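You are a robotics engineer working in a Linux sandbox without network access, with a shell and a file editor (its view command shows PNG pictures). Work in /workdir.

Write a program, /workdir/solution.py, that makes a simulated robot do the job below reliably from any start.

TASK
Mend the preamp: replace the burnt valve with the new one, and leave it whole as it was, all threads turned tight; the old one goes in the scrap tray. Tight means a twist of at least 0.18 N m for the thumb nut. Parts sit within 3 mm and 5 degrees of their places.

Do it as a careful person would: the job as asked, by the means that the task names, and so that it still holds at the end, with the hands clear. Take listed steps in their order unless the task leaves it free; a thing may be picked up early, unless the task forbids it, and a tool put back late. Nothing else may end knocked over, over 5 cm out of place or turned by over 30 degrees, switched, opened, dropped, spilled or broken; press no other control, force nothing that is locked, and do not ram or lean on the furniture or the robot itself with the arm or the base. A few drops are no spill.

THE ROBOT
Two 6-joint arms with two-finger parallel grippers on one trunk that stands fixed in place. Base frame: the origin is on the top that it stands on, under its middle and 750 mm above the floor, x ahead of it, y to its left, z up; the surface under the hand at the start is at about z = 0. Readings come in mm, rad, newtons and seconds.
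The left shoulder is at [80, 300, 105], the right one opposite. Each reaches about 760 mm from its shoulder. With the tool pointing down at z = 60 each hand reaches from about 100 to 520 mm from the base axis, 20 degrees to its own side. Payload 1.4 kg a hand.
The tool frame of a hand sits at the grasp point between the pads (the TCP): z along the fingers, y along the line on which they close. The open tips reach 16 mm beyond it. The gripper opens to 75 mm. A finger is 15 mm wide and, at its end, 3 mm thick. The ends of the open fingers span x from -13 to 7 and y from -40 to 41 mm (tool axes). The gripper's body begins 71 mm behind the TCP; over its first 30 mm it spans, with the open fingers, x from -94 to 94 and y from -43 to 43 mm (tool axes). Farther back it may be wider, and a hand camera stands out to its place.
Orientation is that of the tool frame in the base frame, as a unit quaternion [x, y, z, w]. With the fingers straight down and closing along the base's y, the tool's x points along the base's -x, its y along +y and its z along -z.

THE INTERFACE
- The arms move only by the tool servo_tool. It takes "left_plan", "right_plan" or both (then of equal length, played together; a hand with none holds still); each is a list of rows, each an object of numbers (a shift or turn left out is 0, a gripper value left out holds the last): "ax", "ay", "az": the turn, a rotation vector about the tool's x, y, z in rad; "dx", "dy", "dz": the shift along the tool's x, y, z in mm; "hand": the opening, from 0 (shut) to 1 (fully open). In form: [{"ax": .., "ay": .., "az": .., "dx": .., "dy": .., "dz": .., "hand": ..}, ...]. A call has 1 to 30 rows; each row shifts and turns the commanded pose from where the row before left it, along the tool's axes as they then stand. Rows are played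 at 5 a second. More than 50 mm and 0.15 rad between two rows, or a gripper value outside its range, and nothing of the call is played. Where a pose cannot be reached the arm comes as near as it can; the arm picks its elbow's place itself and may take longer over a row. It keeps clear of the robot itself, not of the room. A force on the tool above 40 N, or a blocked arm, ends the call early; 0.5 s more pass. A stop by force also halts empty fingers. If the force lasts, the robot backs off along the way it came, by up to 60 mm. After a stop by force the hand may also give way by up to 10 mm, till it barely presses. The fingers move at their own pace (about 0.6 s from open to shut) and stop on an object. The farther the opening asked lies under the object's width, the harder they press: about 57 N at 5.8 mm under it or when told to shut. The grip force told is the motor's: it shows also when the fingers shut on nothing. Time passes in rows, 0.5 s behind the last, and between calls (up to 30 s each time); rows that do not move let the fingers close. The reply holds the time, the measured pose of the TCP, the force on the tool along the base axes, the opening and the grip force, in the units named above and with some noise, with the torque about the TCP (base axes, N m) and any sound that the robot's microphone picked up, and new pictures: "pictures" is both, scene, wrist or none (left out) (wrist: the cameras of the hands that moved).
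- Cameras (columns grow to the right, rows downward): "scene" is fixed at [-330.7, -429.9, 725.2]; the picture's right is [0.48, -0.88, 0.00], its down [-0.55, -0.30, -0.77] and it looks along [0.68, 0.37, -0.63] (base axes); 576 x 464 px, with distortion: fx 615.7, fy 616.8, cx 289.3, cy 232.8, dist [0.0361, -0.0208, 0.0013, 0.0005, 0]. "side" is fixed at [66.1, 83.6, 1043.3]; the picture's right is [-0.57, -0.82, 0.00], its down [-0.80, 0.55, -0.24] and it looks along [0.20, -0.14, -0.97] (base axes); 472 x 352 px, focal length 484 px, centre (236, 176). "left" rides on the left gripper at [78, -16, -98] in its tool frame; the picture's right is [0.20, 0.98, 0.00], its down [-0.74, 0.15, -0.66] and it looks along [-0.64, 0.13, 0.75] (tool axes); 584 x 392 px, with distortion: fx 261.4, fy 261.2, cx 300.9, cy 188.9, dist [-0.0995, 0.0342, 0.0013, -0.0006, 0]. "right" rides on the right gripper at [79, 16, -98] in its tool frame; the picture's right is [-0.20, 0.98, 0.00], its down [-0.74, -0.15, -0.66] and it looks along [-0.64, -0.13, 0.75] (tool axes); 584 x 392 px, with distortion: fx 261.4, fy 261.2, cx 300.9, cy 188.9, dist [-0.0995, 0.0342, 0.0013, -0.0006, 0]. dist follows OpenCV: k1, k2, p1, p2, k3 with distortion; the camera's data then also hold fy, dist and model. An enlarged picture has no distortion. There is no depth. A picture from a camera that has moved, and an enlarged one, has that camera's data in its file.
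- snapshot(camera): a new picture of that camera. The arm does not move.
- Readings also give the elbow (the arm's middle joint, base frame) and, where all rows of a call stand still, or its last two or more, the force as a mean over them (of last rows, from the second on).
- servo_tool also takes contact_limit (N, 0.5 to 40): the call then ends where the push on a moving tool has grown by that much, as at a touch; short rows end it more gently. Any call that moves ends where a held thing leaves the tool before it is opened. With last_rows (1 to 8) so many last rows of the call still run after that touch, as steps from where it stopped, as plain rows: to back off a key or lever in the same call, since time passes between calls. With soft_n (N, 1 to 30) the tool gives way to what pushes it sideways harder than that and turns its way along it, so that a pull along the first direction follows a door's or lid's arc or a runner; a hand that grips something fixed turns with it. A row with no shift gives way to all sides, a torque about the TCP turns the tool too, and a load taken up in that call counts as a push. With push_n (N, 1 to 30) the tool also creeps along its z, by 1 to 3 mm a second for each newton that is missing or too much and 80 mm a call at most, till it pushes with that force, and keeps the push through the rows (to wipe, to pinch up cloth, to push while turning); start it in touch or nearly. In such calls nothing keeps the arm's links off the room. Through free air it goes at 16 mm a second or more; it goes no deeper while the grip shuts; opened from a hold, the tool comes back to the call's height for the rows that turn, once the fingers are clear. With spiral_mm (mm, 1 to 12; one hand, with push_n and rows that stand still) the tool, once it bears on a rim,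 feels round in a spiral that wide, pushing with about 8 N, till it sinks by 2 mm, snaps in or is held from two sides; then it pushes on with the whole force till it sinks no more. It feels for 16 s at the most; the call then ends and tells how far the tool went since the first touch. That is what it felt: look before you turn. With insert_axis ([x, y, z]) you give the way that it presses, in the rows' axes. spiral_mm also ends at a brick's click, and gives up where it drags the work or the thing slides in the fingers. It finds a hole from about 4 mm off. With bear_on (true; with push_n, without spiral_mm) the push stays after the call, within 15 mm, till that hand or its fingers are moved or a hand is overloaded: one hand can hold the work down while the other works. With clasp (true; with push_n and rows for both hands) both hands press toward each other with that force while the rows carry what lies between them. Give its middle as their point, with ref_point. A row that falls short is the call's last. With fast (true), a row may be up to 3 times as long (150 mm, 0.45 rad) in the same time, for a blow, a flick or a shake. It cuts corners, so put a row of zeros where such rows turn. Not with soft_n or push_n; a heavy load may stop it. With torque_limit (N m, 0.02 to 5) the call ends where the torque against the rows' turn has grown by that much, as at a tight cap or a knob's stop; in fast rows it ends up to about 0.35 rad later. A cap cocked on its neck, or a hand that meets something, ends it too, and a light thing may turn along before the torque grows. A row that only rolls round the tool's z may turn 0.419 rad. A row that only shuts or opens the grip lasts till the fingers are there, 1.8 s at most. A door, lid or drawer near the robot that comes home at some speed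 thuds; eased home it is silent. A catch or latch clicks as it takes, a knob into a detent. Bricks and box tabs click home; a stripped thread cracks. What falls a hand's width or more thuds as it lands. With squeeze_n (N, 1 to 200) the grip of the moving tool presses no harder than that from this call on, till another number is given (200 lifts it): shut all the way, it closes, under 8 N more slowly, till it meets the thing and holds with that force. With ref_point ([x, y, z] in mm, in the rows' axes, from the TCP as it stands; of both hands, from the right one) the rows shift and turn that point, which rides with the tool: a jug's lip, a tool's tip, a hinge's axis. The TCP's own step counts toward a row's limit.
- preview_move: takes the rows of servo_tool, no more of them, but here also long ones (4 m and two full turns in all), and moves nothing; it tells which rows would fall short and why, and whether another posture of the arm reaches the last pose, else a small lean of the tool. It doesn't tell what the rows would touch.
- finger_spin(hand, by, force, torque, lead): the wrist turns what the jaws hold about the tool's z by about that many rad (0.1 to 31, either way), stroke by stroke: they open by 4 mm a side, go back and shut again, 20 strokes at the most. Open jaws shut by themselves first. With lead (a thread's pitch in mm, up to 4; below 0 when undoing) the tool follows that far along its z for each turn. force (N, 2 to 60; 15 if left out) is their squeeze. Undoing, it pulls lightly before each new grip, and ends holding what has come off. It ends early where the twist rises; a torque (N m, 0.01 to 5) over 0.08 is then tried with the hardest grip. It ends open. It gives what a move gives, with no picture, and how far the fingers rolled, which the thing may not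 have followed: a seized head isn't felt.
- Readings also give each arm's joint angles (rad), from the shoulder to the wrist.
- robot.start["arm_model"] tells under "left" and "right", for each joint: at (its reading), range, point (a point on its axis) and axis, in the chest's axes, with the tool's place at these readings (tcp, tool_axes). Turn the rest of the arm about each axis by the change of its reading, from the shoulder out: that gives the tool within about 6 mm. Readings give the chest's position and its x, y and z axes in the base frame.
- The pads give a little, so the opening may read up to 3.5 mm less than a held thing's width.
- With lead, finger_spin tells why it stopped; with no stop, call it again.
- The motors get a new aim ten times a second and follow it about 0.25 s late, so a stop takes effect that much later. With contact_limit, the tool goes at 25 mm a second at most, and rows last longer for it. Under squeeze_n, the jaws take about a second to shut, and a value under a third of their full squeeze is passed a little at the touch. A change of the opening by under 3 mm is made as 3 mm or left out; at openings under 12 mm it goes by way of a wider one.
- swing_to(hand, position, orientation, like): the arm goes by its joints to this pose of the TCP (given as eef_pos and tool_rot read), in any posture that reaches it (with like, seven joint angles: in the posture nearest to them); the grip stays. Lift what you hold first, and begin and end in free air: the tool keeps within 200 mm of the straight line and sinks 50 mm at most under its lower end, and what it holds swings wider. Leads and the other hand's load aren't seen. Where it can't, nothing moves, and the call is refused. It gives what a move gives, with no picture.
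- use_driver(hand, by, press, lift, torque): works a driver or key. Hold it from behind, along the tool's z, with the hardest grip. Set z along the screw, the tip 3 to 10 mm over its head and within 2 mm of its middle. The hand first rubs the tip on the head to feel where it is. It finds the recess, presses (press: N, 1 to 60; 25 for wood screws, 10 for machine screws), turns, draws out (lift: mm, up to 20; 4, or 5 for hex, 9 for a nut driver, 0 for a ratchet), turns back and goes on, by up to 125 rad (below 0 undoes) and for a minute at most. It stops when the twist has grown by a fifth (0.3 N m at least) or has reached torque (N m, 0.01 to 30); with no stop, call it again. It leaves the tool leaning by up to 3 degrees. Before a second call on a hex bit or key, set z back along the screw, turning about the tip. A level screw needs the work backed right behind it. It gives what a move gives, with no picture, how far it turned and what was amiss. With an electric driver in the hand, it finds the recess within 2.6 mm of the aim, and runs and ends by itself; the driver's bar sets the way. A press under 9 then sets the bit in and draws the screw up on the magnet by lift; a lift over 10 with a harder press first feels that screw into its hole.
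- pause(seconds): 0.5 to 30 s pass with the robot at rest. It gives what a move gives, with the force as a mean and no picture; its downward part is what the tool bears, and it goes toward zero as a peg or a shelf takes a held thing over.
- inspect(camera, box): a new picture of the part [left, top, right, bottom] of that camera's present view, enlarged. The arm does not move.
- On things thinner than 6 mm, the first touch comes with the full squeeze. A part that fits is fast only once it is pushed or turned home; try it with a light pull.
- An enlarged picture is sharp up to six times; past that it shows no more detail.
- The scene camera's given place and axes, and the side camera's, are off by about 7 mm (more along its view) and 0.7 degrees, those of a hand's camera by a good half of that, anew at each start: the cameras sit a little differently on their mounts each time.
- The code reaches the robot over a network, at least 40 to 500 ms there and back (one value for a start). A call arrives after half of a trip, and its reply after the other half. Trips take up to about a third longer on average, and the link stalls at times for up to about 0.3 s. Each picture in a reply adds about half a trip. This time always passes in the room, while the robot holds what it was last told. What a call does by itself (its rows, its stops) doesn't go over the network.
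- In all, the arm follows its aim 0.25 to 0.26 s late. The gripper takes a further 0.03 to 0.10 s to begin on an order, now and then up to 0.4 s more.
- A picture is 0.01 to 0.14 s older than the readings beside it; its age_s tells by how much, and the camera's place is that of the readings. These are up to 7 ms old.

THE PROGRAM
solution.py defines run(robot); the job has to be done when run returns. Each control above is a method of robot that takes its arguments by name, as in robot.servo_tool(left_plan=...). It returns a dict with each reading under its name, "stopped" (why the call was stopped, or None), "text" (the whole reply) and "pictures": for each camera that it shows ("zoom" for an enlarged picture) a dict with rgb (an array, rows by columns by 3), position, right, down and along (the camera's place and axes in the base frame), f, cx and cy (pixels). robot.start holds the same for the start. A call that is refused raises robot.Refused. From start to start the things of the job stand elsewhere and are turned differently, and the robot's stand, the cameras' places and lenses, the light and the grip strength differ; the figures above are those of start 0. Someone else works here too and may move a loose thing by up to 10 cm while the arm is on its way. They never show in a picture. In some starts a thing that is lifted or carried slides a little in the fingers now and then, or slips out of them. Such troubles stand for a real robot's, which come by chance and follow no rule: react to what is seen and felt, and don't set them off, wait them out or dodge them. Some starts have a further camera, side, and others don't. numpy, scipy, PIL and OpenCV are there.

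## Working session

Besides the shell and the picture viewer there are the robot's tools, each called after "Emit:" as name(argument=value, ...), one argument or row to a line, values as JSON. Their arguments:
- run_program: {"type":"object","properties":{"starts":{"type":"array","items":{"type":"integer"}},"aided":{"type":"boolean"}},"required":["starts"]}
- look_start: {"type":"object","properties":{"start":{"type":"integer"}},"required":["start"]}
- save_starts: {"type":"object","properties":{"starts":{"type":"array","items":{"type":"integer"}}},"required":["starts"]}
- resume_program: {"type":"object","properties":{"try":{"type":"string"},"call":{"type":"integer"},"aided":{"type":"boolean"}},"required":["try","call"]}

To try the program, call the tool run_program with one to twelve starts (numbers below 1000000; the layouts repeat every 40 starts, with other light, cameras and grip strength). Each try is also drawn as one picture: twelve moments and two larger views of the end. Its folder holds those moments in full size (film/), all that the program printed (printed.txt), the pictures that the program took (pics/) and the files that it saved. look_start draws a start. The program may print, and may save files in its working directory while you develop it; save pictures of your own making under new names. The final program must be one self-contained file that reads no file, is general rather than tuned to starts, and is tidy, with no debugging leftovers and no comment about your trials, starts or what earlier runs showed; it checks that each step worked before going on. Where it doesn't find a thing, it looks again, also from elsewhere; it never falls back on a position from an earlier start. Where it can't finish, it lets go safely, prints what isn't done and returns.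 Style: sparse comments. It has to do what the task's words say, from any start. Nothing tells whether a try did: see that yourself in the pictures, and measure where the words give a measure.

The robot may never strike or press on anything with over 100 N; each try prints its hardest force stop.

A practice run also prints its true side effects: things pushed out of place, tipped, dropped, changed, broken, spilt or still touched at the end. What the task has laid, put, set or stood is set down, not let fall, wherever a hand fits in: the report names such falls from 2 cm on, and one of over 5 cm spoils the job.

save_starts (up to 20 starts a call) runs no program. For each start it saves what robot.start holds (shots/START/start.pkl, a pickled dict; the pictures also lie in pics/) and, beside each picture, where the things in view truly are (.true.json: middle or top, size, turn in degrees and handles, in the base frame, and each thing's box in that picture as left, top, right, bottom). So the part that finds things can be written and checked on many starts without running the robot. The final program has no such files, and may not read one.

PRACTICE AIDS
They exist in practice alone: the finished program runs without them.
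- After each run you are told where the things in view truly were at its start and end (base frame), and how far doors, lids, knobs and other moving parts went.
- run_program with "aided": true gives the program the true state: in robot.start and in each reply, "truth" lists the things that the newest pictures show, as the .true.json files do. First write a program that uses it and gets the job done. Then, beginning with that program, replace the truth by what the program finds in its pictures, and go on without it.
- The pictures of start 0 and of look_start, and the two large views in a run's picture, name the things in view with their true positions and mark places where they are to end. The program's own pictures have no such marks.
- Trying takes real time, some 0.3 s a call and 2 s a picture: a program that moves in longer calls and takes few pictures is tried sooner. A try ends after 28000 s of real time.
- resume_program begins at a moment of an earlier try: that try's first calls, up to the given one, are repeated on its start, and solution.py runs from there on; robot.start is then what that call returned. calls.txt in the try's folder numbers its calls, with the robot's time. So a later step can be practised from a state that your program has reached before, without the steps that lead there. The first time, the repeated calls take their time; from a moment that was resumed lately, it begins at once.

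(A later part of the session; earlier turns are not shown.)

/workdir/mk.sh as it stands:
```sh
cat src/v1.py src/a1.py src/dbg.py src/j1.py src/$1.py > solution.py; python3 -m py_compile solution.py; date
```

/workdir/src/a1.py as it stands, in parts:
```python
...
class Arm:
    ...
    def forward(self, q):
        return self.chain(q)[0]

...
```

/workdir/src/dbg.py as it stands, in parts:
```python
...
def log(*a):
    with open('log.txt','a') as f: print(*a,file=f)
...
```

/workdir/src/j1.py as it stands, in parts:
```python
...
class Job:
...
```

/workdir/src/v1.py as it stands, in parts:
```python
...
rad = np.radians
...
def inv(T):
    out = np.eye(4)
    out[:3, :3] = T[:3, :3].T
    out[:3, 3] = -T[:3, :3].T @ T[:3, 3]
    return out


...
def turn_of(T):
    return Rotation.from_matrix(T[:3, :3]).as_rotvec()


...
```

```bash
cd /workdir && cat hl.sh; cat sg.sh; for s in 5 114 120; do echo == $s; grep -n -E "CHECK|TROUBLE|DROP|SLIP|TRUTH" runs/027_start$s/log.txt | cut -c1-330; done
```

```text
# hl.sh run fromCheck toCheck : high-level lines only
awk -v a="CHECK $2" -v b="CHECK $3" '$0~a{f=1} $0~b{f=0} f' runs/$1/log.txt | grep -E "^(${5:-DROP|SLIP|TROUBLE|identify|seek|choose|spot|  TRUTH|stripe|in hand|see (valve |new|thumb|cage)|poor|Trace})" | sed -E "s/ off \[.*//; s/ tool in it.*//; s/  +/ /g; s/\('(preamp|valve cage|scrap tray|valve holder)'[^)]*\),? ?//g; s/\.0\b//g" | cut -c1-${4:-150}
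# sg.sh run fromCheck toCheck [width]
awk -v a="CHECK $2" -v b="CHECK $3" '$0~a{f=1} $0~b{f=0} f' runs/$1/log.txt | grep -v -E '^(  File|    |Traceback|<run_path>|$)' | sed -E "s/\['stops so far: [0-9]+'\]//; s/ rt [0-9]+//; s/ lag \[[^]]*\]//; s/ off \[.*//; s/  +/ /g" | cut -c1-${4:-150}
== 5
1:CHECK start call 0
20:CHECK nut0 call 11
106:DROP nut0 [ 194. -164.  167.]
107:TROUBLE Trouble('let go on purpose')
108:SLIP thumb nut [ 194.17 -165.19  149.56]
112:  TRUTH [('preamp', [227.0, -157.0, 64.0], -87.0, 0), ('valve cage', [225.0, -117.0, 75.0], -87.0, 0), ('valve', [285.0, 207.0, 42.0], -66.0, 0), ('thumb nut', [222.0, -56.0, 121.0], -87.0, 0), ('thumb nut', [170.0, -167.0, 44.0], -119.0, 180), ('valve holder', [285.0, 207.0, 10.0], -66.0, 0)]
168:  TRUTH [('preamp', [227.0, -157.0, 64.0], -87.0, 0), ('valve cage', [225.0, -117.0, 75.0], -87.0, 0), ('valve', [285.0, 207.0, 42.0], -66.0, 0), ('thumb nut', [222.0, -56.0, 121.0], -87.0, 0), ('thumb nut', [176.0, 89.0, 14.0], -105.0, 90), ('valve holder', [285.0, 207.0, 10.0], -66.0, 0)]
169:CHECK nut1 call 96
260:CHECK cage call 148
294:CHECK open call 169
334:CHECK laid call 195
366:DROP laid [249.  64. 189.]
367:TROUBLE Trouble('let go on purpose')
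368:SLIP new valve [245.14  68.11 147.05]
372:  TRUTH [('preamp', [227.0, -157.0, 64.0], -87.0, 0), ('valve cage', [291.0, 77.0, 39.0], -151.0, 0), ('valve', [224.0, -91.0, 73.0], -87.0, 0), ('valve', [322.0, 42.0, 16.0], -64.0, 94), ('thumb nut', [99.0, -120.0, 8.0], -130.0, 0), ('thumb nut', [176.0, 89.0, 14.0], -105.0, 90), ('burnt valve', [304.0, -366.0, 19.0], 74.0
425:TROUBLE Trouble('the hand cannot get at the new valve')
429:  TRUTH [('preamp', [227.0, -157.0, 64.0], -87.0, 0), ('valve cage', [291.0, 77.0, 39.0], -151.0, 0), ('valve', [322.0, 42.0, 16.0], -64.0, 94), ('thumb nut', [99.0, -120.0, 8.0], -130.0, 0), ('thumb nut', [176.0, 89.0, 14.0], -105.0, 90), ('burnt valve', [304.0, -366.0, 19.0], 74.0, 93), ('scrap tray', [300.0, -368.0, 15.0]
444:TROUBLE Trouble('the new valve is not where it was')
448:  TRUTH [('preamp', [227.0, -157.0, 64.0], -87.0, 0), ('valve cage', [291.0, 77.0, 39.0], -151.0, 0), ('valve', [224.0, -91.0, 73.0], -87.0, 0), ('valve', [322.0, 42.0, 16.0], -64.0, 94), ('thumb nut', [99.0, -120.0, 8.0], -130.0, 0), ('thumb nut', [176.0, 89.0, 14.0], -105.0, 90), ('burnt valve', [304.0, -366.0, 19.0], 74.0
477:TROUBLE Trouble('the new valve is not where it was')
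481:  TRUTH [('preamp', [227.0, -157.0, 64.0], -87.0, 0), ('valve cage', [291.0, 77.0, 39.0], -151.0, 0), ('valve', [224.0, -91.0, 73.0], -87.0, 0), ('valve', [322.0, 42.0, 16.0], -64.0, 94), ('thumb nut', [99.0, -120.0, 8.0], -130.0, 0), ('thumb nut', [176.0, 89.0, 14.0], -105.0, 90), ('burnt valve', [304.0, -366.0, 19.0], 74.0
498:TROUBLE Trouble('the new valve is not where it was')
502:  TRUTH [('preamp', [227.0, -157.0, 64.0], -87.0, 0), ('valve cage', [291.0, 77.0, 39.0], -151.0, 0), ('valve', [224.0, -91.0, 73.0], -87.0, 0), ('valve', [322.0, 42.0, 16.0], -64.0, 94), ('thumb nut', [99.0, -120.0, 8.0], -130.0, 0), ('thumb nut', [176.0, 89.0, 14.0], -105.0, 90), ('burnt valve', [304.0, -366.0, 19.0], 74.0
504:TROUBLE Trouble('there is no room for the left hand')
508:  TRUTH [('preamp', [227.0, -157.0, 64.0], -87.0, 0), ('valve cage', [291.0, 77.0, 39.0], -151.0, 0), ('valve', [224.0, -91.0, 73.0], -87.0, 0), ('valve', [322.0, 42.0, 16.0], -64.0, 94), ('thumb nut', [99.0, -120.0, 8.0], -130.0, 0), ('thumb nut', [176.0, 89.0, 14.0], -105.0, 90), ('burnt valve', [304.0, -366.0, 19.0], 74.0
510:TROUBLE Trouble('there is no room for the left hand')
514:  TRUTH [('preamp', [227.0, -157.0, 64.0], -87.0, 0), ('valve cage', [291.0, 77.0, 39.0], -151.0, 0), ('valve', [224.0, -91.0, 73.0], -87.0, 0), ('valve', [322.0, 42.0, 16.0], -64.0, 94), ('thumb nut', [99.0, -120.0, 8.0], -130.0, 0), ('thumb nut', [176.0, 89.0, 14.0], -105.0, 90), ('burnt valve', [304.0, -366.0, 19.0], 74.0
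516:TROUBLE Trouble('there is no room for the left hand')
== 114
1:CHECK start call 0
20:CHECK nut0 call 11
106:DROP nut0 [ 206. -148.  169.]
107:TROUBLE Trouble('let go on purpose')
108:SLIP thumb nut [ 206.1  -148.27  150.46]
112:  TRUTH [('preamp', [244.0, -140.0, 64.0], -103.0, 0), ('valve cage', [253.0, -101.0, 75.0], -103.0, 0), ('valve', [259.0, -76.0, 73.0], -103.0, 0), ('valve', [290.0, 238.0, 42.0], -88.0, 0), ('thumb nut', [267.0, -42.0, 121.0], -103.0, 0), ('thumb nut', [189.0, -145.0, 44.0], -123.0, 180), ('burnt valve', [247.0, -126.0, 73
158:  TRUTH [('preamp', [244.0, -140.0, 64.0], -103.0, 0), ('valve cage', [253.0, -101.0, 75.0], -103.0, 0), ('valve', [259.0, -76.0, 73.0], -103.0, 0), ('valve', [290.0, 238.0, 42.0], -88.0, 0), ('thumb nut', [267.0, -42.0, 121.0], -103.0, 0), ('thumb nut', [163.0, 119.0, 14.0], -104.0, 90), ('burnt valve', [247.0, -126.0, 73.0
159:CHECK nut1 call 89
250:CHECK cage call 141
268:DROP cage [254. -97.  95.]
269:TROUBLE Trouble('let go on purpose')
270:SLIP cage [253.61 -96.18  52.81]
274:  TRUTH [('preamp', [244.0, -140.0, 64.0], -103.0, 0), ('valve cage', [254.0, -101.0, 75.0], -103.0, 0), ('valve', [259.0, -76.0, 73.0], -103.0, 0), ('valve', [290.0, 238.0, 42.0], -88.0, 0), ('thumb nut', [107.0, -125.0, 8.0], -155.0, 0), ('thumb nut', [163.0, 119.0, 14.0], -104.0, 90), ('burnt valve', [247.0, -126.0, 73.0]
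318:CHECK open call 180
358:CHECK laid call 206
392:DROP laid [251. 105. 188.]
393:TROUBLE Trouble('let go on purpose')
394:SLIP new valve [238.4  116.15 149.15]
398:  TRUTH [('preamp', [244.0, -140.0, 64.0], -103.0, 0), ('valve cage', [138.0, 9.0, 39.0], -104.0, 0), ('valve', [259.0, -76.0, 73.0], -103.0, 0), ('valve', [268.0, 89.0, 15.0], -141.0, 93), ('thumb nut', [107.0, -125.0, 8.0], -155.0, 0), ('thumb nut', [163.0, 119.0, 14.0], -104.0, 90), ('burnt valve', [301.0, -374.0, 19.0], 
453:  TRUTH [('preamp', [244.0, -140.0, 64.0], -103.0, 0), ('valve cage', [138.0, 9.0, 39.0], -104.0, 0), ('valve', [259.0, -76.0, 73.0], -103.0, 0), ('valve', [289.0, 51.0, 15.0], -47.0, 93), ('thumb nut', [107.0, -125.0, 8.0], -155.0, 0), ('thumb nut', [163.0, 119.0, 14.0], -104.0, 90), ('burnt valve', [301.0, -374.0, 19.0], 7
456:TROUBLE Trouble('the hand cannot get at the new valve')
460:  TRUTH [('preamp', [244.0, -140.0, 64.0], -103.0, 0), ('valve cage', [138.0, 9.0, 39.0], -104.0, 0), ('valve', [259.0, -76.0, 73.0], -103.0, 0), ('valve', [289.0, 51.0, 15.0], -47.0, 93), ('thumb nut', [107.0, -125.0, 8.0], -155.0, 0), ('thumb nut', [163.0, 119.0, 14.0], -104.0, 90), ('burnt valve', [301.0, -374.0, 19.0], 7
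471:TROUBLE Trouble('the hand cannot get at the new valve')
475:  TRUTH [('preamp', [244.0, -140.0, 64.0], -103.0, 0), ('valve cage', [138.0, 9.0, 39.0], -104.0, 0), ('valve', [259.0, -76.0, 73.0], -103.0, 0), ('valve', [289.0, 51.0, 15.0], -47.0, 93), ('thumb nut', [107.0, -125.0, 8.0], -155.0, 0), ('thumb nut', [163.0, 119.0, 14.0], -104.0, 90), ('burnt valve', [301.0, -374.0, 19.0], 7
486:TROUBLE Trouble('the hand cannot get at the new valve')
490:  TRUTH [('preamp', [244.0, -140.0, 64.0], -103.0, 0), ('valve cage', [138.0, 9.0, 39.0], -104.0, 0), ('valve', [259.0, -76.0, 73.0], -103.0, 0), ('valve', [289.0, 51.0, 15.0], -47.0, 93), ('thumb nut', [107.0, -125.0, 8.0], -155.0, 0), ('thumb nut', [163.0, 119.0, 14.0], -104.0, 90), ('burnt valve', [301.0, -374.0, 19.0], 7
500:TROUBLE Trouble('the hand cannot get at the new valve')
504:  TRUTH [('preamp', [244.0, -140.0, 64.0], -103.0, 0), ('valve cage', [138.0, 9.0, 39.0], -104.0, 0), ('valve', [259.0, -76.0, 73.0], -103.0, 0), ('valve', [289.0, 51.0, 15.0], -47.0, 93), ('thumb nut', [107.0, -125.0, 8.0], -155.0, 0), ('thumb nut', [163.0, 119.0, 14.0], -104.0, 90), ('burnt valve', [301.0, -374.0, 19.0], 7
517:TROUBLE Trouble('the hand cannot get at the new valve')
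521:  TRUTH [('preamp', [244.0, -140.0, 64.0], -103.0, 0), ('valve cage', [138.0, 9.0, 39.0], -104.0, 0), ('valve', [259.0, -76.0, 73.0], -103.0, 0), ('valve', [289.0, 51.0, 15.0], -47.0, 93), ('thumb nut', [107.0, -125.0, 8.0], -155.0, 0), ('thumb nut', [163.0, 119.0, 14.0], -104.0, 90), ('burnt valve', [301.0, -374.0, 19.0], 7
595:  TRUTH [('preamp', [244.0, -140.0, 64.0], -103.0, 0), ('valve cage', [138.0, 9.0, 39.0], -104.0, 0), ('valve', [259.0, -76.0, 73.0], -103.0, 0), ('valve', [289.0, 237.0, 42.0], -107.0, 0), ('thumb nut', [107.0, -125.0, 8.0], -155.0, 0), ('thumb nut', [163.0, 119.0, 14.0], -104.0, 90), ('burnt valve', [301.0, -374.0, 19.0], 
653:CHECK plugged call 376
730:CHECK caged call 419
913:CHECK tight1 call 523
925:TROUBLE Trouble('the right arm is stopped on its way')
929:TROUBLE Trouble('the right arm is stopped on its way')
933:TROUBLE Trouble('the right arm is stopped on its way')
937:TROUBLE Trouble('the right arm is stopped on its way')
941:TROUBLE Trouble('the right arm is stopped on its way')
945:TROUBLE Trouble('the right arm is stopped on its way')
949:TROUBLE Trouble('the right arm is stopped on its way')
== 120
1:CHECK start call 0
20:CHECK nut0 call 11
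106:DROP nut0 [ 223. -149.  168.]
107:TROUBLE Trouble('let go on purpose')
108:SLIP thumb nut [ 222.36 -149.01  149.78]
112:  TRUTH [('preamp', [273.0, -148.0, 64.0], -84.0, 0), ('valve cage', [269.0, -108.0, 75.0], -84.0, 0), ('valve', [266.0, -82.0, 73.0], -84.0, 0), ('valve', [275.0, 204.0, 42.0], -86.0, 0), ('thumb nut', [263.0, -47.0, 121.0], -84.0, 0), ('thumb nut', [218.0, -146.0, 44.0], -72.0, 0), ('burnt valve', [271.0, -134.0, 73.0], -8
158:  TRUTH [('preamp', [273.0, -148.0, 64.0], -84.0, 0), ('valve cage', [269.0, -108.0, 75.0], -84.0, 0), ('valve', [266.0, -82.0, 73.0], -84.0, 0), ('valve', [275.0, 204.0, 42.0], -86.0, 0), ('thumb nut', [263.0, -47.0, 121.0], -84.0, 0), ('thumb nut', [119.0, -88.0, 8.0], -160.0, 0), ('burnt valve', [271.0, -134.0, 73.0], -84
159:CHECK nut1 call 89
250:CHECK cage call 141
286:CHECK open call 163
317:DROP open [ 276. -135.  148.]
318:TROUBLE Trouble('let go on purpose')
319:SLIP valve [ 276.33 -134.47  105.86]
323:  TRUTH [('preamp', [273.0, -148.0, 64.0], -84.0, 0), ('valve cage', [177.0, 57.0, 39.0], -167.0, 0), ('valve', [266.0, -82.0, 73.0], -84.0, 0), ('valve', [275.0, 204.0, 42.0], -86.0, 0), ('thumb nut', [133.0, -30.0, 8.0], -133.0, 0), ('thumb nut', [119.0, -88.0, 8.0], -160.0, 0), ('burnt valve', [271.0, -134.0, 75.0], -85.0
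360:CHECK laid call 211
443:CHECK plugged call 257
467:DROP plugged [181.  56. 121.]
468:TROUBLE Trouble('let go on purpose')
469:SLIP cage [181.81  55.31  74.02]
473:  TRUTH [('preamp', [273.0, -148.0, 64.0], -84.0, 0), ('valve cage', [182.0, 18.0, 43.0], -170.0, 61), ('valve', [266.0, -82.0, 73.0], -84.0, 0), ('valve', [271.0, -134.0, 73.0], -84.0, 0), ('thumb nut', [133.0, -30.0, 8.0], -133.0, 0), ('thumb nut', [119.0, -88.0, 8.0], -160.0, 0), ('burnt valve', [311.0, -374.0, 19.0], 77.
```

```bash
cd /workdir && sed -n 913,930p runs/027_start114/log.txt | cut -c1-600; echo; sed -n 366,505p runs/027_start5/log.txt | grep -v TRUTH | sed -E "s/\['stops so far: [0-9]+'\]//; s/ rt [0-9]+//; s/ lag \[[^]]*\]//; s/ off \[.*//; s/  +/ /g" | grep -v -E "^ [0-9]+ " | cut -c1-170
```

```text
CHECK tight1 call 523
choose 8 [0.1]
travel right [153.89 125.49  69.14] height 118 gap 15
  524 right=27 t 1039.2 rt 1335 [153.5 125.5  70.3] F [-0.1 -1.6  0.4] T [0.03 0.03 0.02] w 44.4 0.0 lag [ 0.3  1.2 -1.3  1.   0.6  0.5]  
miss 1.2
see thumb nut right 159 0.98 64 [161.23 123.83  19.7 ] 166.23 tool in it [-50.56   0.25   7.86] off [-0.    0.14  0.4  -0.77 -2.55 -2.3 ]
  526 right=1 t 1040.5 rt 1336 [147.  126.7  70.2] F [ 0.1 -2.5  0.4] T [ 0.02  0.03 -0.05] w 44.4 0.0 lag [ 0.2  0.6 -0.5  0.2 -0.6  0. ]  
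miss 0.9
  527 right=6 t 1042.4 rt 1337 [147.1 125.8  24.4] F [-0.4  0.3  1.1] T [ 0.01 -0.03  0.  ] w 44.4 0.1 lag [-0.   0.7  0.4 -0.5 -0.1  0.5]  
miss 1.6
see thumb nut right 160 0.95 60 [161.72 123.64  19.14] 165.94 tool in it [-5.27  1.41 14.67] off [-0.    0.14  0.4  -0.77 -2.55 -2.3 ]
  529 right=12 t 1043.8 rt 1339 [146.3 125.8  24.4] F [-0.2  1.6  0.5] T [-0.04 -0.02  0.  ] w 44.4 0.2 lag [-0.1  0.3 -0.4  0.1  0.3  0.4]  ["right hand out of reach, approached as far as the arm can: row 1 (row 1: the arm would meet the robot's body; short by 6.0 mm and 0.017 rad)"]
TROUBLE Trouble('the right arm is stopped on its way')
  530 right=1 t 1044.7 rt 1340 [147.6 126.2  23.5] F [ 0.3 -1.5  0.1] T [0.   0.01 0.  ] w 44.4 0.1 lag [-0.2 -0.3 -0.1  0.  -0.6 -0.8]  
  531 right=1 squee=200 t 1045.8 rt 1340 [147.7 127.   24. ] F [-1.  -1.1  0.3] T [-0.04 -0.03  0.  ] w 62.4 0.0 lag [-0.2 -0.2 -0.1  0.2 -0.6 -0.7]  
  532 right=17 t 1046.7 rt 1341 [147.7 127.   24. ] F [0.2 0.2 1.7] T [-0.05 -0.07 -0.01] w 62.4 0.1 lag [ -0.1 -12.7 -11.    9.6   0.7  -7.6]  ["right hand out of reach, approached as far as the arm can: row 1 (row 1: the arm would meet the robot's body; short by 13.0 mm and 0.017 rad)"]
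TROUBLE Trouble('the right arm is stopped on its way')
  533 right=1 t 1047.6 rt 1341 [147.3 127.   23.9] F [0.4 0.7 1.6] T [-0.06 -0.03  0.04] w 62.4 0.0 lag [0.  0.  0.  0.  0.1 0. ]  

DROP laid [249. 64. 189.]
TROUBLE Trouble('let go on purpose')
SLIP new valve [245.14 68.11 147.05]
vantage [215. 60. 165.] -57.16602537217802 0.3068045797891372
travel left [215. 60. 165.] height 182 gap 72
miss 2.4
see preamp left 58 0.95 207 [ 223.17 -162.81 -0. ] -88.54 tool in it [-226.61 -1.65 165.49]
identify new valve 59 0.00 0 [133.14 -71.89 84.32] tilt 0 next 
identify new valve 60 0.00 0 [385.14 112.11 48.32] tilt 0 next 
identify new valve 61 0.00 0 [297.14 136.11 84.32] tilt 0 next 
identify new valve 62 0.00 0 [225.14 -43.89 115.5 ] tilt 0 next 
identify new valve 63 0.00 0 [393.14 64.11 48.32] tilt 0 next 
vantage [180. 100. 165.] -79.06150244329808 0.6617026815791852
travel left [180. 100. 165.] height 165 gap 70
miss 1.8
see preamp left 64 0.98 207 [ 223.92 -162.26 0. ] -88.45 tool in it [-265.58 -37.99 169.35]
identify new valve 65 0.00 0 [221.14 -67.89 162.32] tilt 0 next 
identify new valve 66 0.00 0 [241.14 -75.89 193.5 ] tilt 0 next 
identify new valve 67 0.00 0 [129.14 -55.89 84.32] tilt 0 next 
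identify new valve 68 0.00 0 [213.14 -75.89 115.5 ] tilt 0 next 
identify new valve 69 0.00 0 [289.14 116.11 84.32] tilt 0 next 
vantage [180. 100. 165.] -59.06150244329808 0.6478448619786372
travel left [180. 100. 165.] height 167 gap 71
miss 2.6
see preamp left 70 0.93 160 [ 230.61 -162.68 -0. ] -87.98 tool in it [-263.79 -41.1 163.92]
identify new valve 71 0.00 0 [341.14 136.11 48.32] tilt 0 next 
identify new valve 72 0.00 0 [361.14 120.11 79.5 ] tilt 0 next 
identify new valve 73 0.00 0 [261.14 244.11 48.32] tilt 0 next 
identify new valve 74 0.36 46 [292.42 127.34 74.18] tilt 0 next 
identify new valve 75 0.46 61 [211.04 67.18 -23.74] tilt 94 next 0.00/0
vantage [180. 100. 165.] -59.06150244329808 0.6377163168053245
travel left [180. 100. 165.] height 164 gap 79
miss 1.1
identify new valve 76 0.00 0 [211.04 67.18 9.26] tilt 0 next 
vantage [285. 20. 165.] 8.764389743315004 0.194958041089816
travel left [285. 20. 165.] height 165 gap 70
miss 2.5
see preamp left 77 0.94 65 [ 231.82 -162.92 0. ] -87.27 tool in it [-179.14 61.96 167.29]
identify new valve 78 0.71 91 [314.93 33.09 17.99] tilt 94 next 0.50/63
identify new valve 79 0.41 59 [357.1 47.62 18.56] tilt 94 next 0.43/56
identify new valve 80 0.00 0 [393.14 128.11 48.32] tilt 0 next 
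identify new valve 81 0.67 86 [312.68 32.26 19.84] tilt 94 next 0.50/64
identify new valve 82 0.00 0 [361.14 148.11 48.32] tilt 0 next 
vantage [285. 20. 165.] 8.764389743315004 0.875416393107686
travel left [285. 20. 165.] height 166 gap 71
miss 2.1
identify new valve 83 0.62 80 [316.88 33.2 14.67] tilt 94 next 0.42/53
choose 0 [24.5]
choose 1 [26.7]
TROUBLE Trouble('the hand cannot get at the new valve')
vantage [250. 20. 165.] 4.1406886486265915 0.3096954072036391
travel left [250. 20. 165.] height 170 gap 49
miss 6.1
see preamp left 84 0.95 117 [ 227.17 -162.6 -0. ] -87.82 tool in it [-180.6 30.47 166.11]
identify new valve 85 0.47 60 [338.25 32.24 -15.15] tilt 94 next 0.43/54
identify new valve 86 0.42 54 [351.58 41.33 -4.49] tilt 94 next 0.38/49
identify new valve 87 0.00 0 [389.14 156.11 48.32] tilt 0 next 
identify new valve 88 0.83 48 [ 224.1 -101.85 53.51] tilt 94 next 0.00/0
choose 0 [5.5]
travel left [ 224.1 -101.85 108.43] height 158 gap 21
miss 4.4
see new valve left 89 0.52 27 [246.57 -77.79 55.81] 46.94 tool in it [-57.93 -2.76 27.72]
TROUBLE Trouble('the new valve is not where it was')
vantage [215. -20. 165.] -24.169654529172988 0.1991690531435022
travel left [215. -20. 165.] height 162 gap 23
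miss 6.8
see preamp left 90 0.90 261 [ 231.29 -163.14 -0. ] -87.18 tool in it [-140.85 -7.82 169.52]
identify new valve 91 0.47 57 [370.84 20.68 4.06] tilt 94 next 0.31/45
identify new valve 92 0.36 51 [347.92 39.2 3.62] tilt 94 next 0.38/44
identify new valve 93 0.00 0 [393.14 128.11 48.32] tilt 0 next 
identify new valve 94 0.00 0 [213.14 36.11 115.5 ] tilt 0 next 
identify new valve 95 0.00 0 [117.14 -79.89 84.32] tilt 0 next 
vantage [285. 20. 165.] -11.235610256684994 0.7453036064850298
travel left [285. 20. 165.] height 167 gap 31
miss 7.0
identify new valve 96 0.40 58 [344.81 19.09 30.37] tilt 94 next 0.37/48
vantage [180. 140. 165.] -33.16445233775825 0.5545895474506073
travel left [180. 140. 165.] height 168 gap 42
miss 4.1
see preamp left 97 0.91 286 [ 230.28 -164.64 -0. ] -87.33 tool in it [-308.04 -35.96 170.76]
identify new valve 98 0.68 43 [207.93 -75.99 134.08] tilt 94 next 0.00/0
identify new valve 99 0.00 0 [313.14 148.11 84.32] tilt 0 next 
identify new valve 100 0.92 56 [ 241.57 -151.44 49.68] tilt 94 next 0.00/0
choose 5 [9.1]
travel left [ 241.57 -151.44 104.6 ] height 165 gap 19
miss 8.6
see new valve left 101 0.48 27 [ 270.43 -135.61 51.99] 28.75 tool in it [-58.68 -7.69 29.76]
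TROUBLE Trouble('the new valve is not where it was')
see preamp left 102 0.90 160 [ 230.09 -162.65 0. ] -87.13 tool in it [-14.95 11.81 154.17]
measure new valve 103 0.32 16 [-14. 0. 53.5] [0. 0. 0.]
vantage [250. 20. 165.] 4.1406886486265915 0.1852701922538141
travel left [250. 20. 165.] height 164 gap 17
miss 5.1
see preamp left 104 0.96 140 [ 231.89 -163.61 0. ] -87.30 tool in it [-181.49 23.23 170.44]
identify new valve 105 0.45 58 [362.29 40.75 -12.18] tilt 94 next 0.40/57
identify new valve 106 0.42 59 [350.39 33.97 1.88] tilt 94 next 0.41/52
identify new valve 107 0.00 0 [365.14 108.11 84.32] tilt 0 next 
identify new valve 108 0.91 51 [189.05 -69.23 136.91] tilt 94 next 0.00/0
choose 5 [0.]
travel left [189.05 -69.23 191.83] height 181 gap 19
miss 6.5
see new valve left 109 0.40 22 [210.89 -44.6 139.22] 48.44 tool in it [-61.07 -0.36 28.54]
TROUBLE Trouble('the new valve is not where it was')
vantage [215. -20. 165.] -4.169654529172993 0.2483780436453694
TROUBLE Trouble('there is no room for the left hand')
```

```bash
cd /workdir && sed -n 392,595p runs/027_start114/log.txt | grep -v TRUTH | sed -E "s/\['stops so far: [0-9]+'\]//; s/ rt [0-9]+//; s/ lag \[[^]]*\]//; s/ off \[.*//; s/  +/ /g" | grep -E "^(choose|spot|TROUBLE|identify|in hand|holder|travel|stripe)" | cut -c1-150; sed -n 461,476p runs/027_start120/log.txt | grep -v TRUTH| cut -c1-200
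```

```text
TROUBLE Trouble('let go on purpose')
travel left [215. 140. 165.] height 181 gap 69
identify new valve 58 0.74 105 [279.86 82.73 14.13] tilt 94 next 0.61/79
identify new valve 59 0.56 72 [275.77 91.44 0.25] tilt 94 next 0.49/62
identify new valve 60 0.00 0 [186.4 80.15 48.32] tilt 0 next 
identify new valve 61 0.00 0 [154.4 144.15 48.32] tilt 0 next 
identify new valve 62 0.00 0 [370.4 136.15 79.5 ] tilt 0 next 
travel left [250. 140. 165.] height 167 gap 67
identify new valve 63 0.68 97 [280.48 84.08 11.29] tilt 94 next 0.49/61
choose 2 [0.]
travel left [282.16 82.37 66.2 ] height 117 gap 31
in hand new valve 66 10 0.81 51 [-4.35 -0.18 37. ] axis [-54.53 2.37]
holder 24.13984794389673 72.30482996645361
spot new valve [300. 60.] 45.0119341342813 gap 31.065522979944205
travel left [303.03 63.05 49.38] height 49 gap 26
in hand new valve 67 10 0.81 51 [-3.95 -0.09 36.72] axis [-54.09 2.4 ]
travel left [250. 60. 165.] height 114 gap 25
identify new valve 70 0.74 107 [303.33 59.45 12.04] tilt 94 next 0.46/59
identify new valve 71 0.83 54 [276.06 -82.9 56.46] tilt 94 next 0.00/0
choose 0 [13.1]
choose 1 [13.]
TROUBLE Trouble('the hand cannot get at the new valve')
travel left [250. 60. 165.] height 171 gap 74
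identify new valve 73 0.78 112 [303.19 59.12 12.31] tilt 94 next 0.43/55
identify new valve 74 0.00 0 [344.32 -20.2 79.5 ] tilt 0 next 
identify new valve 75 0.87 55 [278.73 -85.56 54.73] tilt 94 next 0.00/0
choose 1 [14.2]
choose 1 [15.8]
TROUBLE Trouble('the hand cannot get at the new valve')
travel left [250. 60. 165.] height 169 gap 73
identify new valve 77 0.75 109 [301.96 59.92 10.44] tilt 94 next 0.49/59
identify new valve 78 0.68 100 [301.48 60.09 12.57] tilt 94 next 0.44/56
identify new valve 79 0.88 49 [265.97 -88.52 59.85] tilt 94 next 0.00/0
choose 4 [14.1]
choose 1 [13.4]
TROUBLE Trouble('the hand cannot get at the new valve')
travel left [250. 60. 165.] height 169 gap 81
identify new valve 81 0.76 111 [302.28 61.36 12.3 ] tilt 94 next 0.46/59
identify new valve 82 0.88 49 [270.49 -93.41 50.1 ] tilt 94 next 0.00/0
choose 4 [16.4]
choose 1 [17.5]
TROUBLE Trouble('the hand cannot get at the new valve')
travel left [215. 60. 165.] height 169 gap 70
identify new valve 84 0.00 0 [240.32 -72.2 193.5 ] tilt 0 next 
identify new valve 85 0.51 50 [247.39 -85.53 131.07] tilt 94 next 0.43/43
identify new valve 86 0.49 72 [273.05 27.25 14.46] tilt 94 next 0.41/52
identify new valve 87 0.75 47 [269.77 -73.94 140.29] tilt 94 next 0.00/0
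identify new valve 88 0.85 55 [260.93 -93.64 58.65] tilt 94 next 0.49/44
choose 4 [14.5]
choose 1 [15.6]
TROUBLE Trouble('the hand cannot get at the new valve')
travel left [215. 60. 165.] height 168 gap 71
identify new valve 90 0.00 0 [256.32 -60.2 115.5 ] tilt 0 next 
identify new valve 91 0.58 75 [288.94 47.22 15.87] tilt 94 next 0.51/64
identify new valve 92 0.55 80 [210.32 -0.02 56.97] tilt 94 next 0.38/44
identify new valve 93 0.71 103 [306.69 59.63 9.58] tilt 94 next 0.53/69
identify new valve 94 0.00 0 [188.32 -20.2 115.5 ] tilt 0 next 
travel left [250. 60. 165.] height 165 gap 70
identify new valve 95 0.69 101 [303.2 59.81 9.63] tilt 94 next 0.60/88
choose 4 [0.]
travel left [306.21 63.15 64.55] height 115 gap 41
in hand new valve 98 10 0.84 41 [-5.96 -0.25 37.68] axis [-45.45 0.33]
holder -0.4292326902118048 52.48842004632547
travel left [298.7 248.4 102.68] height 73 gap 19
travel left [293.74 240.09 87.68] height 98 gap 16
in hand new valve 101 10 0.86 43 [-4.41 -0.03 37.33] axis [-43.89 0.49]
in hand new valve 103 10 0.89 41 [-4.05 0.03 37.28] axis [-43.47 0.5 ]
in hand new valve 105 10 0.91 42 [-3.73 0.11 37.15] axis [-43.42 0.49]
  267 right=7 t 514.5 rt 673 [181.1  56.   62.4] F [-0.3 -0.8 -2. ] T [ 0.05  0.01 -0.03] w 55.9 34.5 lag [ 0.1 -1.2 -0.4  0.1 -0.   0.2]  
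vantage [ 320.   -300.    194.34] 39.93388951451617 0.18211355807135848
travel right [ 320.   -300.    194.34] height 192 gap 18
  268 right=3 t 517.6 rt 679 [181.1  55.9 120.9] F [-0.6 -1.  -1.4] T [ 0.   -0.01  0.01] w 55.9 33.8 lag [ 0.1 -0.  -0.8  0.4 -0.   0.2]  
  269 right=1 squee=200 t 518.7 rt 680 [181.8  55.7 120.9] F [-0.2 -0.5 -1.1] T [-0.03 -0.02  0.  ] w 67.6 0.1 lag [ 0.2 -0.  -0.8  0.4 -0.   0.3]  
  270 secon=1.5 t 520.9 rt 681 [181.8  55.7 120.9] F [ 0.   0.9 -0.1] T [0.02 0.   0.03] w 67.6 0.0 lag [ 0.2 -0.  -0.8  0.4 -0.   0.3]  
DROP plugged [181.  56. 121.]
TROUBLE Trouble('let go on purpose')
SLIP cage [181.81  55.31  74.02]
  271 right=1 t 521.8 rt 682 [181.4  55.8 122.9] F [-1.5 -0.7 -1. ] T [0.   0.   0.01] w 67.6 0.0 lag [ 0.1 -0.1  0.  -0.2 -0.1  0.3]  
  272 right=1 squee=200 t 522.8 rt 683 [181.6  55.8 123.6] F [0.2 0.5 0.1] T [0.02 0.04 0.02] w 74.9 0.1 lag [ 0.1 -0.   0.  -0.2 -0.2  0.1]  
  273 right=5 t 524.5 rt 684 [182.  56. 157.] F [ 0.4  0.4 -0.2] T [ 0.05 -0.02 -0.01] w 74.9 0.2 lag [-0.1 -1.3  0.2 -0.3 -0.4 -0.3]  
vantage [180.  20. 165.] 69.4262805961808 0.6761236975357674
travel right [180.  20. 165.] height 161 gap 25
  275 right=10 t 528.0 rt 687 [179.2  20.1 170.7] F [0.9 1.9 0.5] T [-0.01 -0.01 -0.04] w 74.9 0.1 lag [ 0.2  0.3  0.9 -0.4 -0.2 -0.1]  
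```

```bash
cd /workdir && python3 - <<'E'
import json,numpy as np
for l in open('runs/027_start114/calls.jsonl'):
    d=json.loads(l)
    if 524<=d['n']<=533: print(d['n'],np.degrees(d['q']).round(1),np.degrees(d['aim']).round(1))
E
grep -h "out of reach" runs/0[12]*/log.txt | sed -E 's/.*\["//' | sed -E 's/[0-9.]+/N/g' | sort | uniq -c | sort -rn | head; grep -c "out of reach" runs/02*/log.txt | grep -v ':0'; sed -n 112,158p runs/027_start114/log.txt | grep -E "^(choose|spot|TROUBLE|identify|in hand|holder|travel|stripe)" | cut -c1-150
```

```text
524 [ 87.   43.2  59.4  86.2 131.4 106.6] [ 87.3  44.4  58.1  87.2 132.  107.1]
526 [ 87.1  43.7  58.   87.  129.4 105.3] [ 87.3  44.3  57.5  87.2 128.8 105.3]
527 [ 87.   44.8  66.5  77.9 129.1 106. ] [ 87.   45.5  66.9  77.5 129.  106.5]
529 [ 87.1  44.8  66.5  78.  129.1 106. ] [ 87.   45.1  66.1  78.1 129.3 106.4]
530 [ 86.9  44.9  66.5  77.8 129.1 106.2] [ 86.7  44.6  66.4  77.8 128.5 105.4]
531 [ 86.9  44.8  66.6  77.6 129.1 106.1] [ 86.7  44.6  66.4  77.8 128.5 105.4]
532 [ 86.9  44.8  66.6  77.6 129.1 106.1] [ 86.8  32.1  55.6  87.2 129.8  98.5]
533 [ 86.9  44.8  66.6  77.6 129.  106.1] [ 86.9  44.8  66.6  77.6 129.1 106.1]
     55 right hand out of reach, approached as far as the arm can: row N (row N: the arm would meet the robot's body; short by N mm and N rad)"]
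      2 right hand out of reach, approached as far as the arm can: row N (row N: the arm would meet the robot's body; short by N mm and N rad)", 'the right forearm leant on something, up to N N']
      1   N right=N t N rt N [N  N N] F [N N N] T [N N N  ] w N N lag [  N   N  N -N   N   N]  ['right hand out of reach, approached as far as the arm can: row N (row N: the arm would meet the other arm; short by N mm and N rad)']
      1   N right=N t N rt N [N  N N] F [N N N] T [-N -N  N] w N N lag [ -N   N  N -N  -N  -N]  ['right hand out of reach, approached as far as the arm can: row N (row N: the arm would meet the other arm; short by N mm and N rad)']
      1   N right=N t N rt N [N  N N] F [N N N] T [-N  N  N] w N N lag [  N   N  N -N   N   N]  ['right hand out of reach, approached as far as the arm can: row N (row N: the arm would meet the other arm; short by N mm and N rad)', 'stops so far: N']
      1   N right=N t N rt N [N  N N] F [-N -N -N] T [N N N] w N N lag [ -N    N  N -N   N   N]  ['right hand out of reach, approached as far as the arm can: row N (row N: the arm would meet the other arm; short by N mm and N rad)']
      1   N right=N t N rt N [N  N N] F [-N -N -N] T [-N  N  N  ] w N N lag [  N    N  N -N   N   N]  ['right hand out of reach, approached as far as the arm can: row N (row N: the arm would meet the other arm; short by N mm and N rad)', 'the right forearm leant on something, up to N N']
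      1   N right=N t N rt N [N  N N] F [-N -N -N] T [ N -N  N] w N N lag [  N   N  N -N   N   N]  ['right hand out of reach, approached as far as the arm can: row N (row N: joint N at its end (N is at the shoulder); short by N mm and N rad)']
      1   N right=N t N rt N [N  N N] F [-N  N  N] T [-N  N   -N] w N N lag [ -N   N  N -N   N   N ]  ['right hand out of reach, approached as far as the arm can: row N (row N: the arm would meet the other arm; short by N mm and N rad)']
      1   N right=N t N rt N [N  N N] F [-N  N  -N] T [ N    N -N] w N N lag [  N   N  N -N  -N   N] stopped in row N (right hand): the arm was blocked (forearm on the other arm); the commanded pose is now the measured one ['right hand out of reach, approached as far as the arm can: row N (row N: the arm would meet the other arm; short by N mm and N rad)', 'the right forearm leant on something, up to N N', 'stops so far: N', 'stopped in row N (right hand): the arm was blocked (forearm on the other arm); the commanded pose is now the measured one']
runs/020_start112/log.txt:3
runs/020_start116/log.txt:7
runs/020_start117/log.txt:7
runs/020_start118/log.txt:6
runs/020_start119/log.txt:7
runs/020_start120/log.txt:6
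runs/020_start121/log.txt:6
runs/025_start114/log.txt:7
runs/027_start114/log.txt:8
travel right [ 180. -180.  165.] height 173 gap 35
identify thumb nut 13 0.90 91 [ 191.34 -145.4    45.75] tilt 180 next 0.48/41
choose 8 [0.]
travel right [ 186.92 -144.59   92.75] height 163 gap 14
in hand thumb nut 16 10 0.92 34 [ 2.93  0.33 -1.83] axis [36.54  0.67]
spot thumb nut [150. 120.] -12.10779938225458 gap 38.96716684006445
travel right [160.87 117.32  48.27] height 98 gap 16
in hand thumb nut 17 10 0.94 33 [ 2.6   0.12 -1.73] axis [37.61  0.42]
travel right [145.  60. 165.] height 111 gap 18
identify thumb nut 20 0.91 86 [158.26 124.39  19.14] tilt 90 next 0.00/0
```

```bash
cd /workdir && cat t_rec.py | head -60; grep -h "^identify" runs/02[0-7]*/log.txt | awk '$0!~/ 0.00 0 /' | sed -E 's/ +/ /g' | awk '{n=($2=="thumb")?"nut":"valve"; i=($2=="valve")?4:5; print n,$i,$(i+1)}' | python3 -c "
import sys,collections
d=collections.defaultdict(list)
for l in sys.stdin:
    n,s,c=l.split();d[n].append((float(s),int(c)))
import numpy as np
for n,v in d.items():
    v=np.array(v);H,_,_=np.histogram2d(v[:,0],v[:,1],[np.arange(0.3,1.05,0.1),np.arange(40,200,15)])
    print(n,np.arange(40,200,15));print(H.astype(int))
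"
```

```text
from fake import *
import fake,collections
G=fake.__dict__;G['log']=lambda *a:(LOG.append(a) if a[0] in('TROUBLE','holder') else None);G['tru']=lambda *a,**k:0;G['note']=lambda *a:0;G['print']=lambda *a:0
LOG=[]
def settle(thing):
    T=thing.T;tilt=np.degrees(np.arccos(np.clip(T[2,2],-1,1)));yaw=np.arctan2(T[1,2],T[0,2])
    r=(0 if tilt<28 else 37 if tilt<66 else 90 if tilt<112 else 180) if isinstance(thing,Nut) else 94
    w=apply(T,thing.waist);thing.put(None,pose((w[0],w[1],0))@thing.grounded(pose(turn=Z*yaw)@pose(turn=Y*rad(r))@pose(-thing.waist)));return r
_rel=Job.release;SEQ=[]
def rel(self,arm,thing,on,opening):
    _rel(self,arm,thing,on,opening)
    if on is None and isinstance(thing,Round): SEQ.append(arm.side[0]+str(settle(thing)))
    else: SEQ.append(arm.side[0]+'H')
Job.release=rel;Job.hunt=lambda s,a,t:(setattr(t,'lost',False),True)[1];Job.see=lambda s,a,*x,**k:a.lens;Job.in_hand=lambda *a:0
kind=sys.argv[1];C=collections.Counter()
for seed in range(int(sys.argv[2]),int(sys.argv[3])):
    rng=np.random.default_rng(seed);CMD.clear();job=Job(Fake(seed%40));job.survey();job.withdraw(job.left);job.busy=job.right;SEQ.clear();LOG.clear()
    if kind=='nut':
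        th=job.nuts[0];job.nuts[1].put(None,pose((120,-105,0))) if seed%2 else 0
    else:
        th=job.new if kind=='new' else job.valves[0];job.nuts[0].put(None,pose((120,-105,0)));job.nuts[1].put(None,pose((135,-150,0)));job.cage.put(None,pose((180,45,0),Z*rad(11)))
        if kind=='new': job.valves[0].put(None,pose(job.tray.T[:3,3]+Z*17,Y*1.6))
    ok=job.borne(th);R=th.rests(5)
    while True:
        box={'nut':((60,-260),(360,60)),'new':((120,-220),(400,260)),'old':((120,-450),(400,-50))}[kind]
        tilt=rng.choice([0,37,90,180,180]) if kind=='nut' else 94
        T=pose((*rng.uniform(*box),rng.choice([0,36])))@th.grounded(pose(turn=Z*rng.uniform(0,6.3))@pose(turn=Y*rad(tilt))@pose(-th.waist))
        P=apply(T,th.points);o=job.others(th)
        if clearance(P,o+ROBOT)>-0.5 and (P[:,2].min()<1 or PREAMP[0].gap(apply(inv(job.preamp.T)@T,th.waist)*(1,1,0)+Z*20)<-12): break
    th.put(None,T)
    try:
        if kind=='nut': job.attempt(job.fetch,job.right,th,lambda:job.nut_grasp(th))
        elif kind=='new': job.attempt(job.fetch,job.left,th,job.keyed_grasp)
        else: job.attempt(job.scrap_old)
        res='ok'
    except Stuck as e: res='STUCK '+str(e)
    C[res[:5],len(SEQ)]+=1
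    if res!='ok' or len(SEQ)>3 or any(l[0]=='TROUBLE' for l in LOG):
        w=apply(T,th.waist);sys.stdout.write(f"{seed} {w.round()} in pre {apply(inv(job.preamp.T),w).round()} tilt {tilt} dir {np.degrees(np.arctan2(T[1,2],T[0,2])):.0f} {SEQ} {res} {set(l[1][9:-2] for l in LOG if l[0]=='TROUBLE')}\n")
sys.stdout.write(str(sorted(C.items()))+'\n')
nut [ 40  55  70  85 100 115 130 145 160 175 190]
[[ 0  0  0  0  0  0  0  0  0  0]
 [ 3  0  0  0  0  0  0  0  0  0]
 [ 4  3  0  0  0  0  0  0  0  0]
 [ 2  3  0  0  0  0  0  0  0  0]
 [ 0  3  6  0  0  0  0  0  0  0]
 [ 0  4 19 16  0  0  0  0  0  0]
 [ 0  5 73  5  0  0  0  0  0  0]]
valve [ 40  55  70  85 100 115 130 145 160 175 190]
[[30  2  0  0  0  0  0  0  0  0]
 [27 26  2  0  0  0  0  0  0  0]
 [15 12 20  1  0  0  0  0  0  0]
 [13 13 36 22  5  0  0  0  0  0]
 [ 7 11  7  3 16  0  0  0  0  0]
 [ 8  3  2  1  0  0  0  0  0  0]
 [ 2  1  0  0  0  0  0  0  0  0]]
```

```bash
cd /workdir && cat t_prev.py | head -30; ls src; python3 - <<'E'
import json,numpy as np,glob
for f in sorted(glob.glob('runs/02[36]*/calls.jsonl')):
    D=[json.loads(l) for l in open(f)]
    r=np.degrees([d['aim'] for d in D if d['side']=='right']);l=np.degrees([d['aim'] for d in D if d['side']=='left'])
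    print(f[5:17],r.min(0).round(),r.max(0).round(),l.min(0).round(),l.max(0).round())
E
grep -l "meet the other" runs/*/log.txt
```

```text
from dv import *
import re,collections
D=pickle.load(open('runs/021_start0/prev.pkl','rb'))
s=pickle.load(open('shots/0/start.pkl','rb'))
class R: start=s
a=Arm(R,'right',dict(s))
C=collections.Counter(re.sub(r'[-\d.]+','#',t.split('\n')[0])[:150] for _,_,t in D)
for k,v in C.most_common(6):print(v,k)
print([t for _,_,t in D if 'body' in t][0][:600])
def seg(P,a,b):
    t=np.clip((P-a)@(b-a)/((b-a)@(b-a)),0,1);return np.linalg.norm(P-a-t[:,None]*(b-a),axis=1).min()
rows=[]
for q,T,t in D:
    _,P,_=a.chain(q);cam=apply(T,[[78,16,-98]]);H=apply(T,a.points(44));arm=np.vstack([np.linspace(P[2],P[3],8),np.linspace(P[3],P[5],3),np.linspace(P[5],apply(T,(-44,0,-70)),3)])
    m=re.search(r'short by ([\d.]+)',t)
    rows.append([float(m[1])+.01 if m else 0,np.degrees(q[0]),np.degrees(q[2]),seg(cam,np.array([60,-300,0.]),np.array([60,-300,100.])),seg(cam,P[1],P[2]),seg(cam,P[2],P[3]),seg(arm,np.zeros(3),np.array([-150,0,600.])),seg(cam,np.zeros(3),np.array([-150,0,600.])),Cylinder(60,-300,0,0,400,ANY).gap(H).min(),Cylinder(0,0,0,0,400,ANY).gap(H).min(),Cylinder(60,300,0,0,400,ANY).gap(H).min()])
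rows=np.array(rows);print('short q1 q3 cam-base cam-upper cam-fore arm-mast cam-mast H-base H-mast H-left')
B=rows[rows[:,0]>0];print(B[np.argsort(B[:,8])].round().astype(int));print(np.percentile(rows[rows[:,0]==0],[0,1,5,20],axis=0).round().astype(int))
print('-----')
ok=rows[:,0]==0
for lo in range(125,165,5):
    m=(rows[:,2]>=lo)&(rows[:,2]<lo+5);print(lo,m.sum(),(~ok[m]).sum(),end=' | ')
import json
for r in sorted(glob.glob('runs/016*')):
    Q=np.degrees([json.loads(l)['q'] for l in open(r+'/calls.jsonl') if '"right"' in l]);L=np.degrees([json.loads(l)['q'] for l in open(r+'/calls.jsonl') if '"left"' in l])
    print('\n',r[9:],'q1',Q[:,0].min().round(),Q[:,0].max().round(),'q3',Q[:,2].max().round(),'left',L[:,0].min().round(),L[:,2].max().round(),end='')
for i in np.where(~ok)[0]:
    if 135<rows[i,2]<151:print('\n',np.degrees(D[i][0]).round(),D[i][1][:3,3].round(),rows[i,[0,3,4,6,8,9]].round(),end='')
a0.py
a1.py
a1_016.py
a1_025.py
dbg.py
devlib.py
drop.py
e1.py
e10.py
e11.py
e12.py
e2.py
e3.py
e4.py
e5.py
e6.py
e7.py
e8.py
e9.py
j0.py
j1.py
j1_014.py
j1_016.py
j1_019.py
j1_025.py
j1_mid.py
sol_026.py
v0.py
v1.py
v1_016.py
v1_019.py
023_start104 [ -17.  -16.   64.   46.   75. -102.] [ 76.  33. 134.  87.  91.  84.] [-12. -21.  68.  36.  79. -38.] [ 64.  28. 136.  86.  97.  29.]
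023_start105 [ -20.  -12.   64.   46.   76. -100.] [ 75.  32. 130.  87.  94. 103.] [-12. -13.  61.  42.  65. -50.] [ 63.  32. 127.  87.  97.  27.]
023_start106 [ -13.  -12.   66.   46.   79. -104.] [ 71.  25. 130.  87.  97.  84.] [-12. -18.  55.  37.  70. -43.] [ 61.  36. 133.  87. 100.  29.]
023_start109 [ -12.  -14.   40.   46.   80. -106.] [ 77.  47. 135.  87.  97.  83.] [-12. -19.  71.  38.  70. -44.] [ 66.  25. 134.  85.  95.  27.]
023_start110 [ -15.  -12.   38.   52.   78. -100.] [ 76.  48. 129.  87. 102.  88.] [-12. -18.  55.  38.  80. -37.] [ 58.  36. 135.  87.  99.  28.]
023_start112 [ -18.  -12.   73.   52.   72. -100.] [ 75.  30. 129.  87.  96. 106.] [-12. -24.  53.  48.  63. -50.] [ 59.  38. 134.  86.  90.  18.]
023_start5/c [ -12.  -28.   68.   49.   78. -100.] [ 81.  33. 133.  87. 109.  84.] [-12. -19.  99.  74.  82. -39.] [ 28.  -2. 114.  85.  94.  18.]
023_start8/c [ -23.  -12.   70.   50.   73. -104.] [ 75.  29. 130.  87.  96.  82.] [-12. -18.  59.  47.  62. -62.] [ 64.  34. 129.  85.  96.  18.]
026_start0/c [ -12.  -12.   57.   48.   75. -102.] [ 75.  28. 131.  87. 106.  84.] [-12. -26.  64.  41.  68. -40.] [ 66.  30. 136.  87. 100.  38.]
runs/010_start13/log.txt
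runs/010_start2/log.txt
runs/010_start22/log.txt
runs/010_start8/log.txt
runs/011_start2/log.txt
runs/011_start22/log.txt
runs/011_start8/log.txt
```

```bash
cd /workdir && grep -l preview src/*.py; cat $(grep -l preview src/e*.py | tail -1)
```

```text
(no output)
```

```bash
cd /workdir && grep -l preview *.py runs/021_start0/*.py 2>/dev/null; ls runs/021_start0; cat > src/e13.py <<'E'
@guarded
def run(robot):
    job=Job(robot)
    for arm in (job.right,job.left):
        s=arm.mirror[1]
        out=[]
        for q2,q3 in ((-10,120),(10,100),(25,85),(35,75),(45,66),(45,45),(32,55),(55,40)):
            line=[]
            for q0 in (78,81,83,85,87,89):
                q=rad([q0*s,q2,q3,0,90,0]);q[3]=rad(np.clip(180-q2-q3-20,-85,85))
                T=arm.forward(arm.aim);rows=[]
                mid=rad([30*s,0,60,80,90,0]);mid2=q.copy();mid2[0]=rad(70*s);mid2[1]-=rad(10)
                qs=list(np.linspace(arm.aim,mid,3)[1:])+list(np.linspace(mid,mid2,4)[1:])+list(np.linspace(mid2,q,4)[1:])
                for k in qs:
                    G=arm.forward(k);st=inv(T)@G;T=G
                    rows.append(dict(zip(('dx','dy','dz','ax','ay','az'),np.r_[st[:3,3],turn_of(st)].tolist())))
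                t=robot.preview_move(**{arm.side+'_plan':rows})['text']
                line.append('B' if 'body' in t else 'O' if 'other' in t else 'x' if 'short' in t else '.')
                log(arm.side,q0,q2,q3,t[:300])
            print(arm.side,q2,q3,T[:3,3].round(),''.join(line))
E
sh mk.sh e13
```

```text
runs/021_start0/solution.py
calls.jsonl
calls.txt
film
film.png
log.txt
pics
prev.pkl
printed.txt
solution.py
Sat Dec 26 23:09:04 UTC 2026
```

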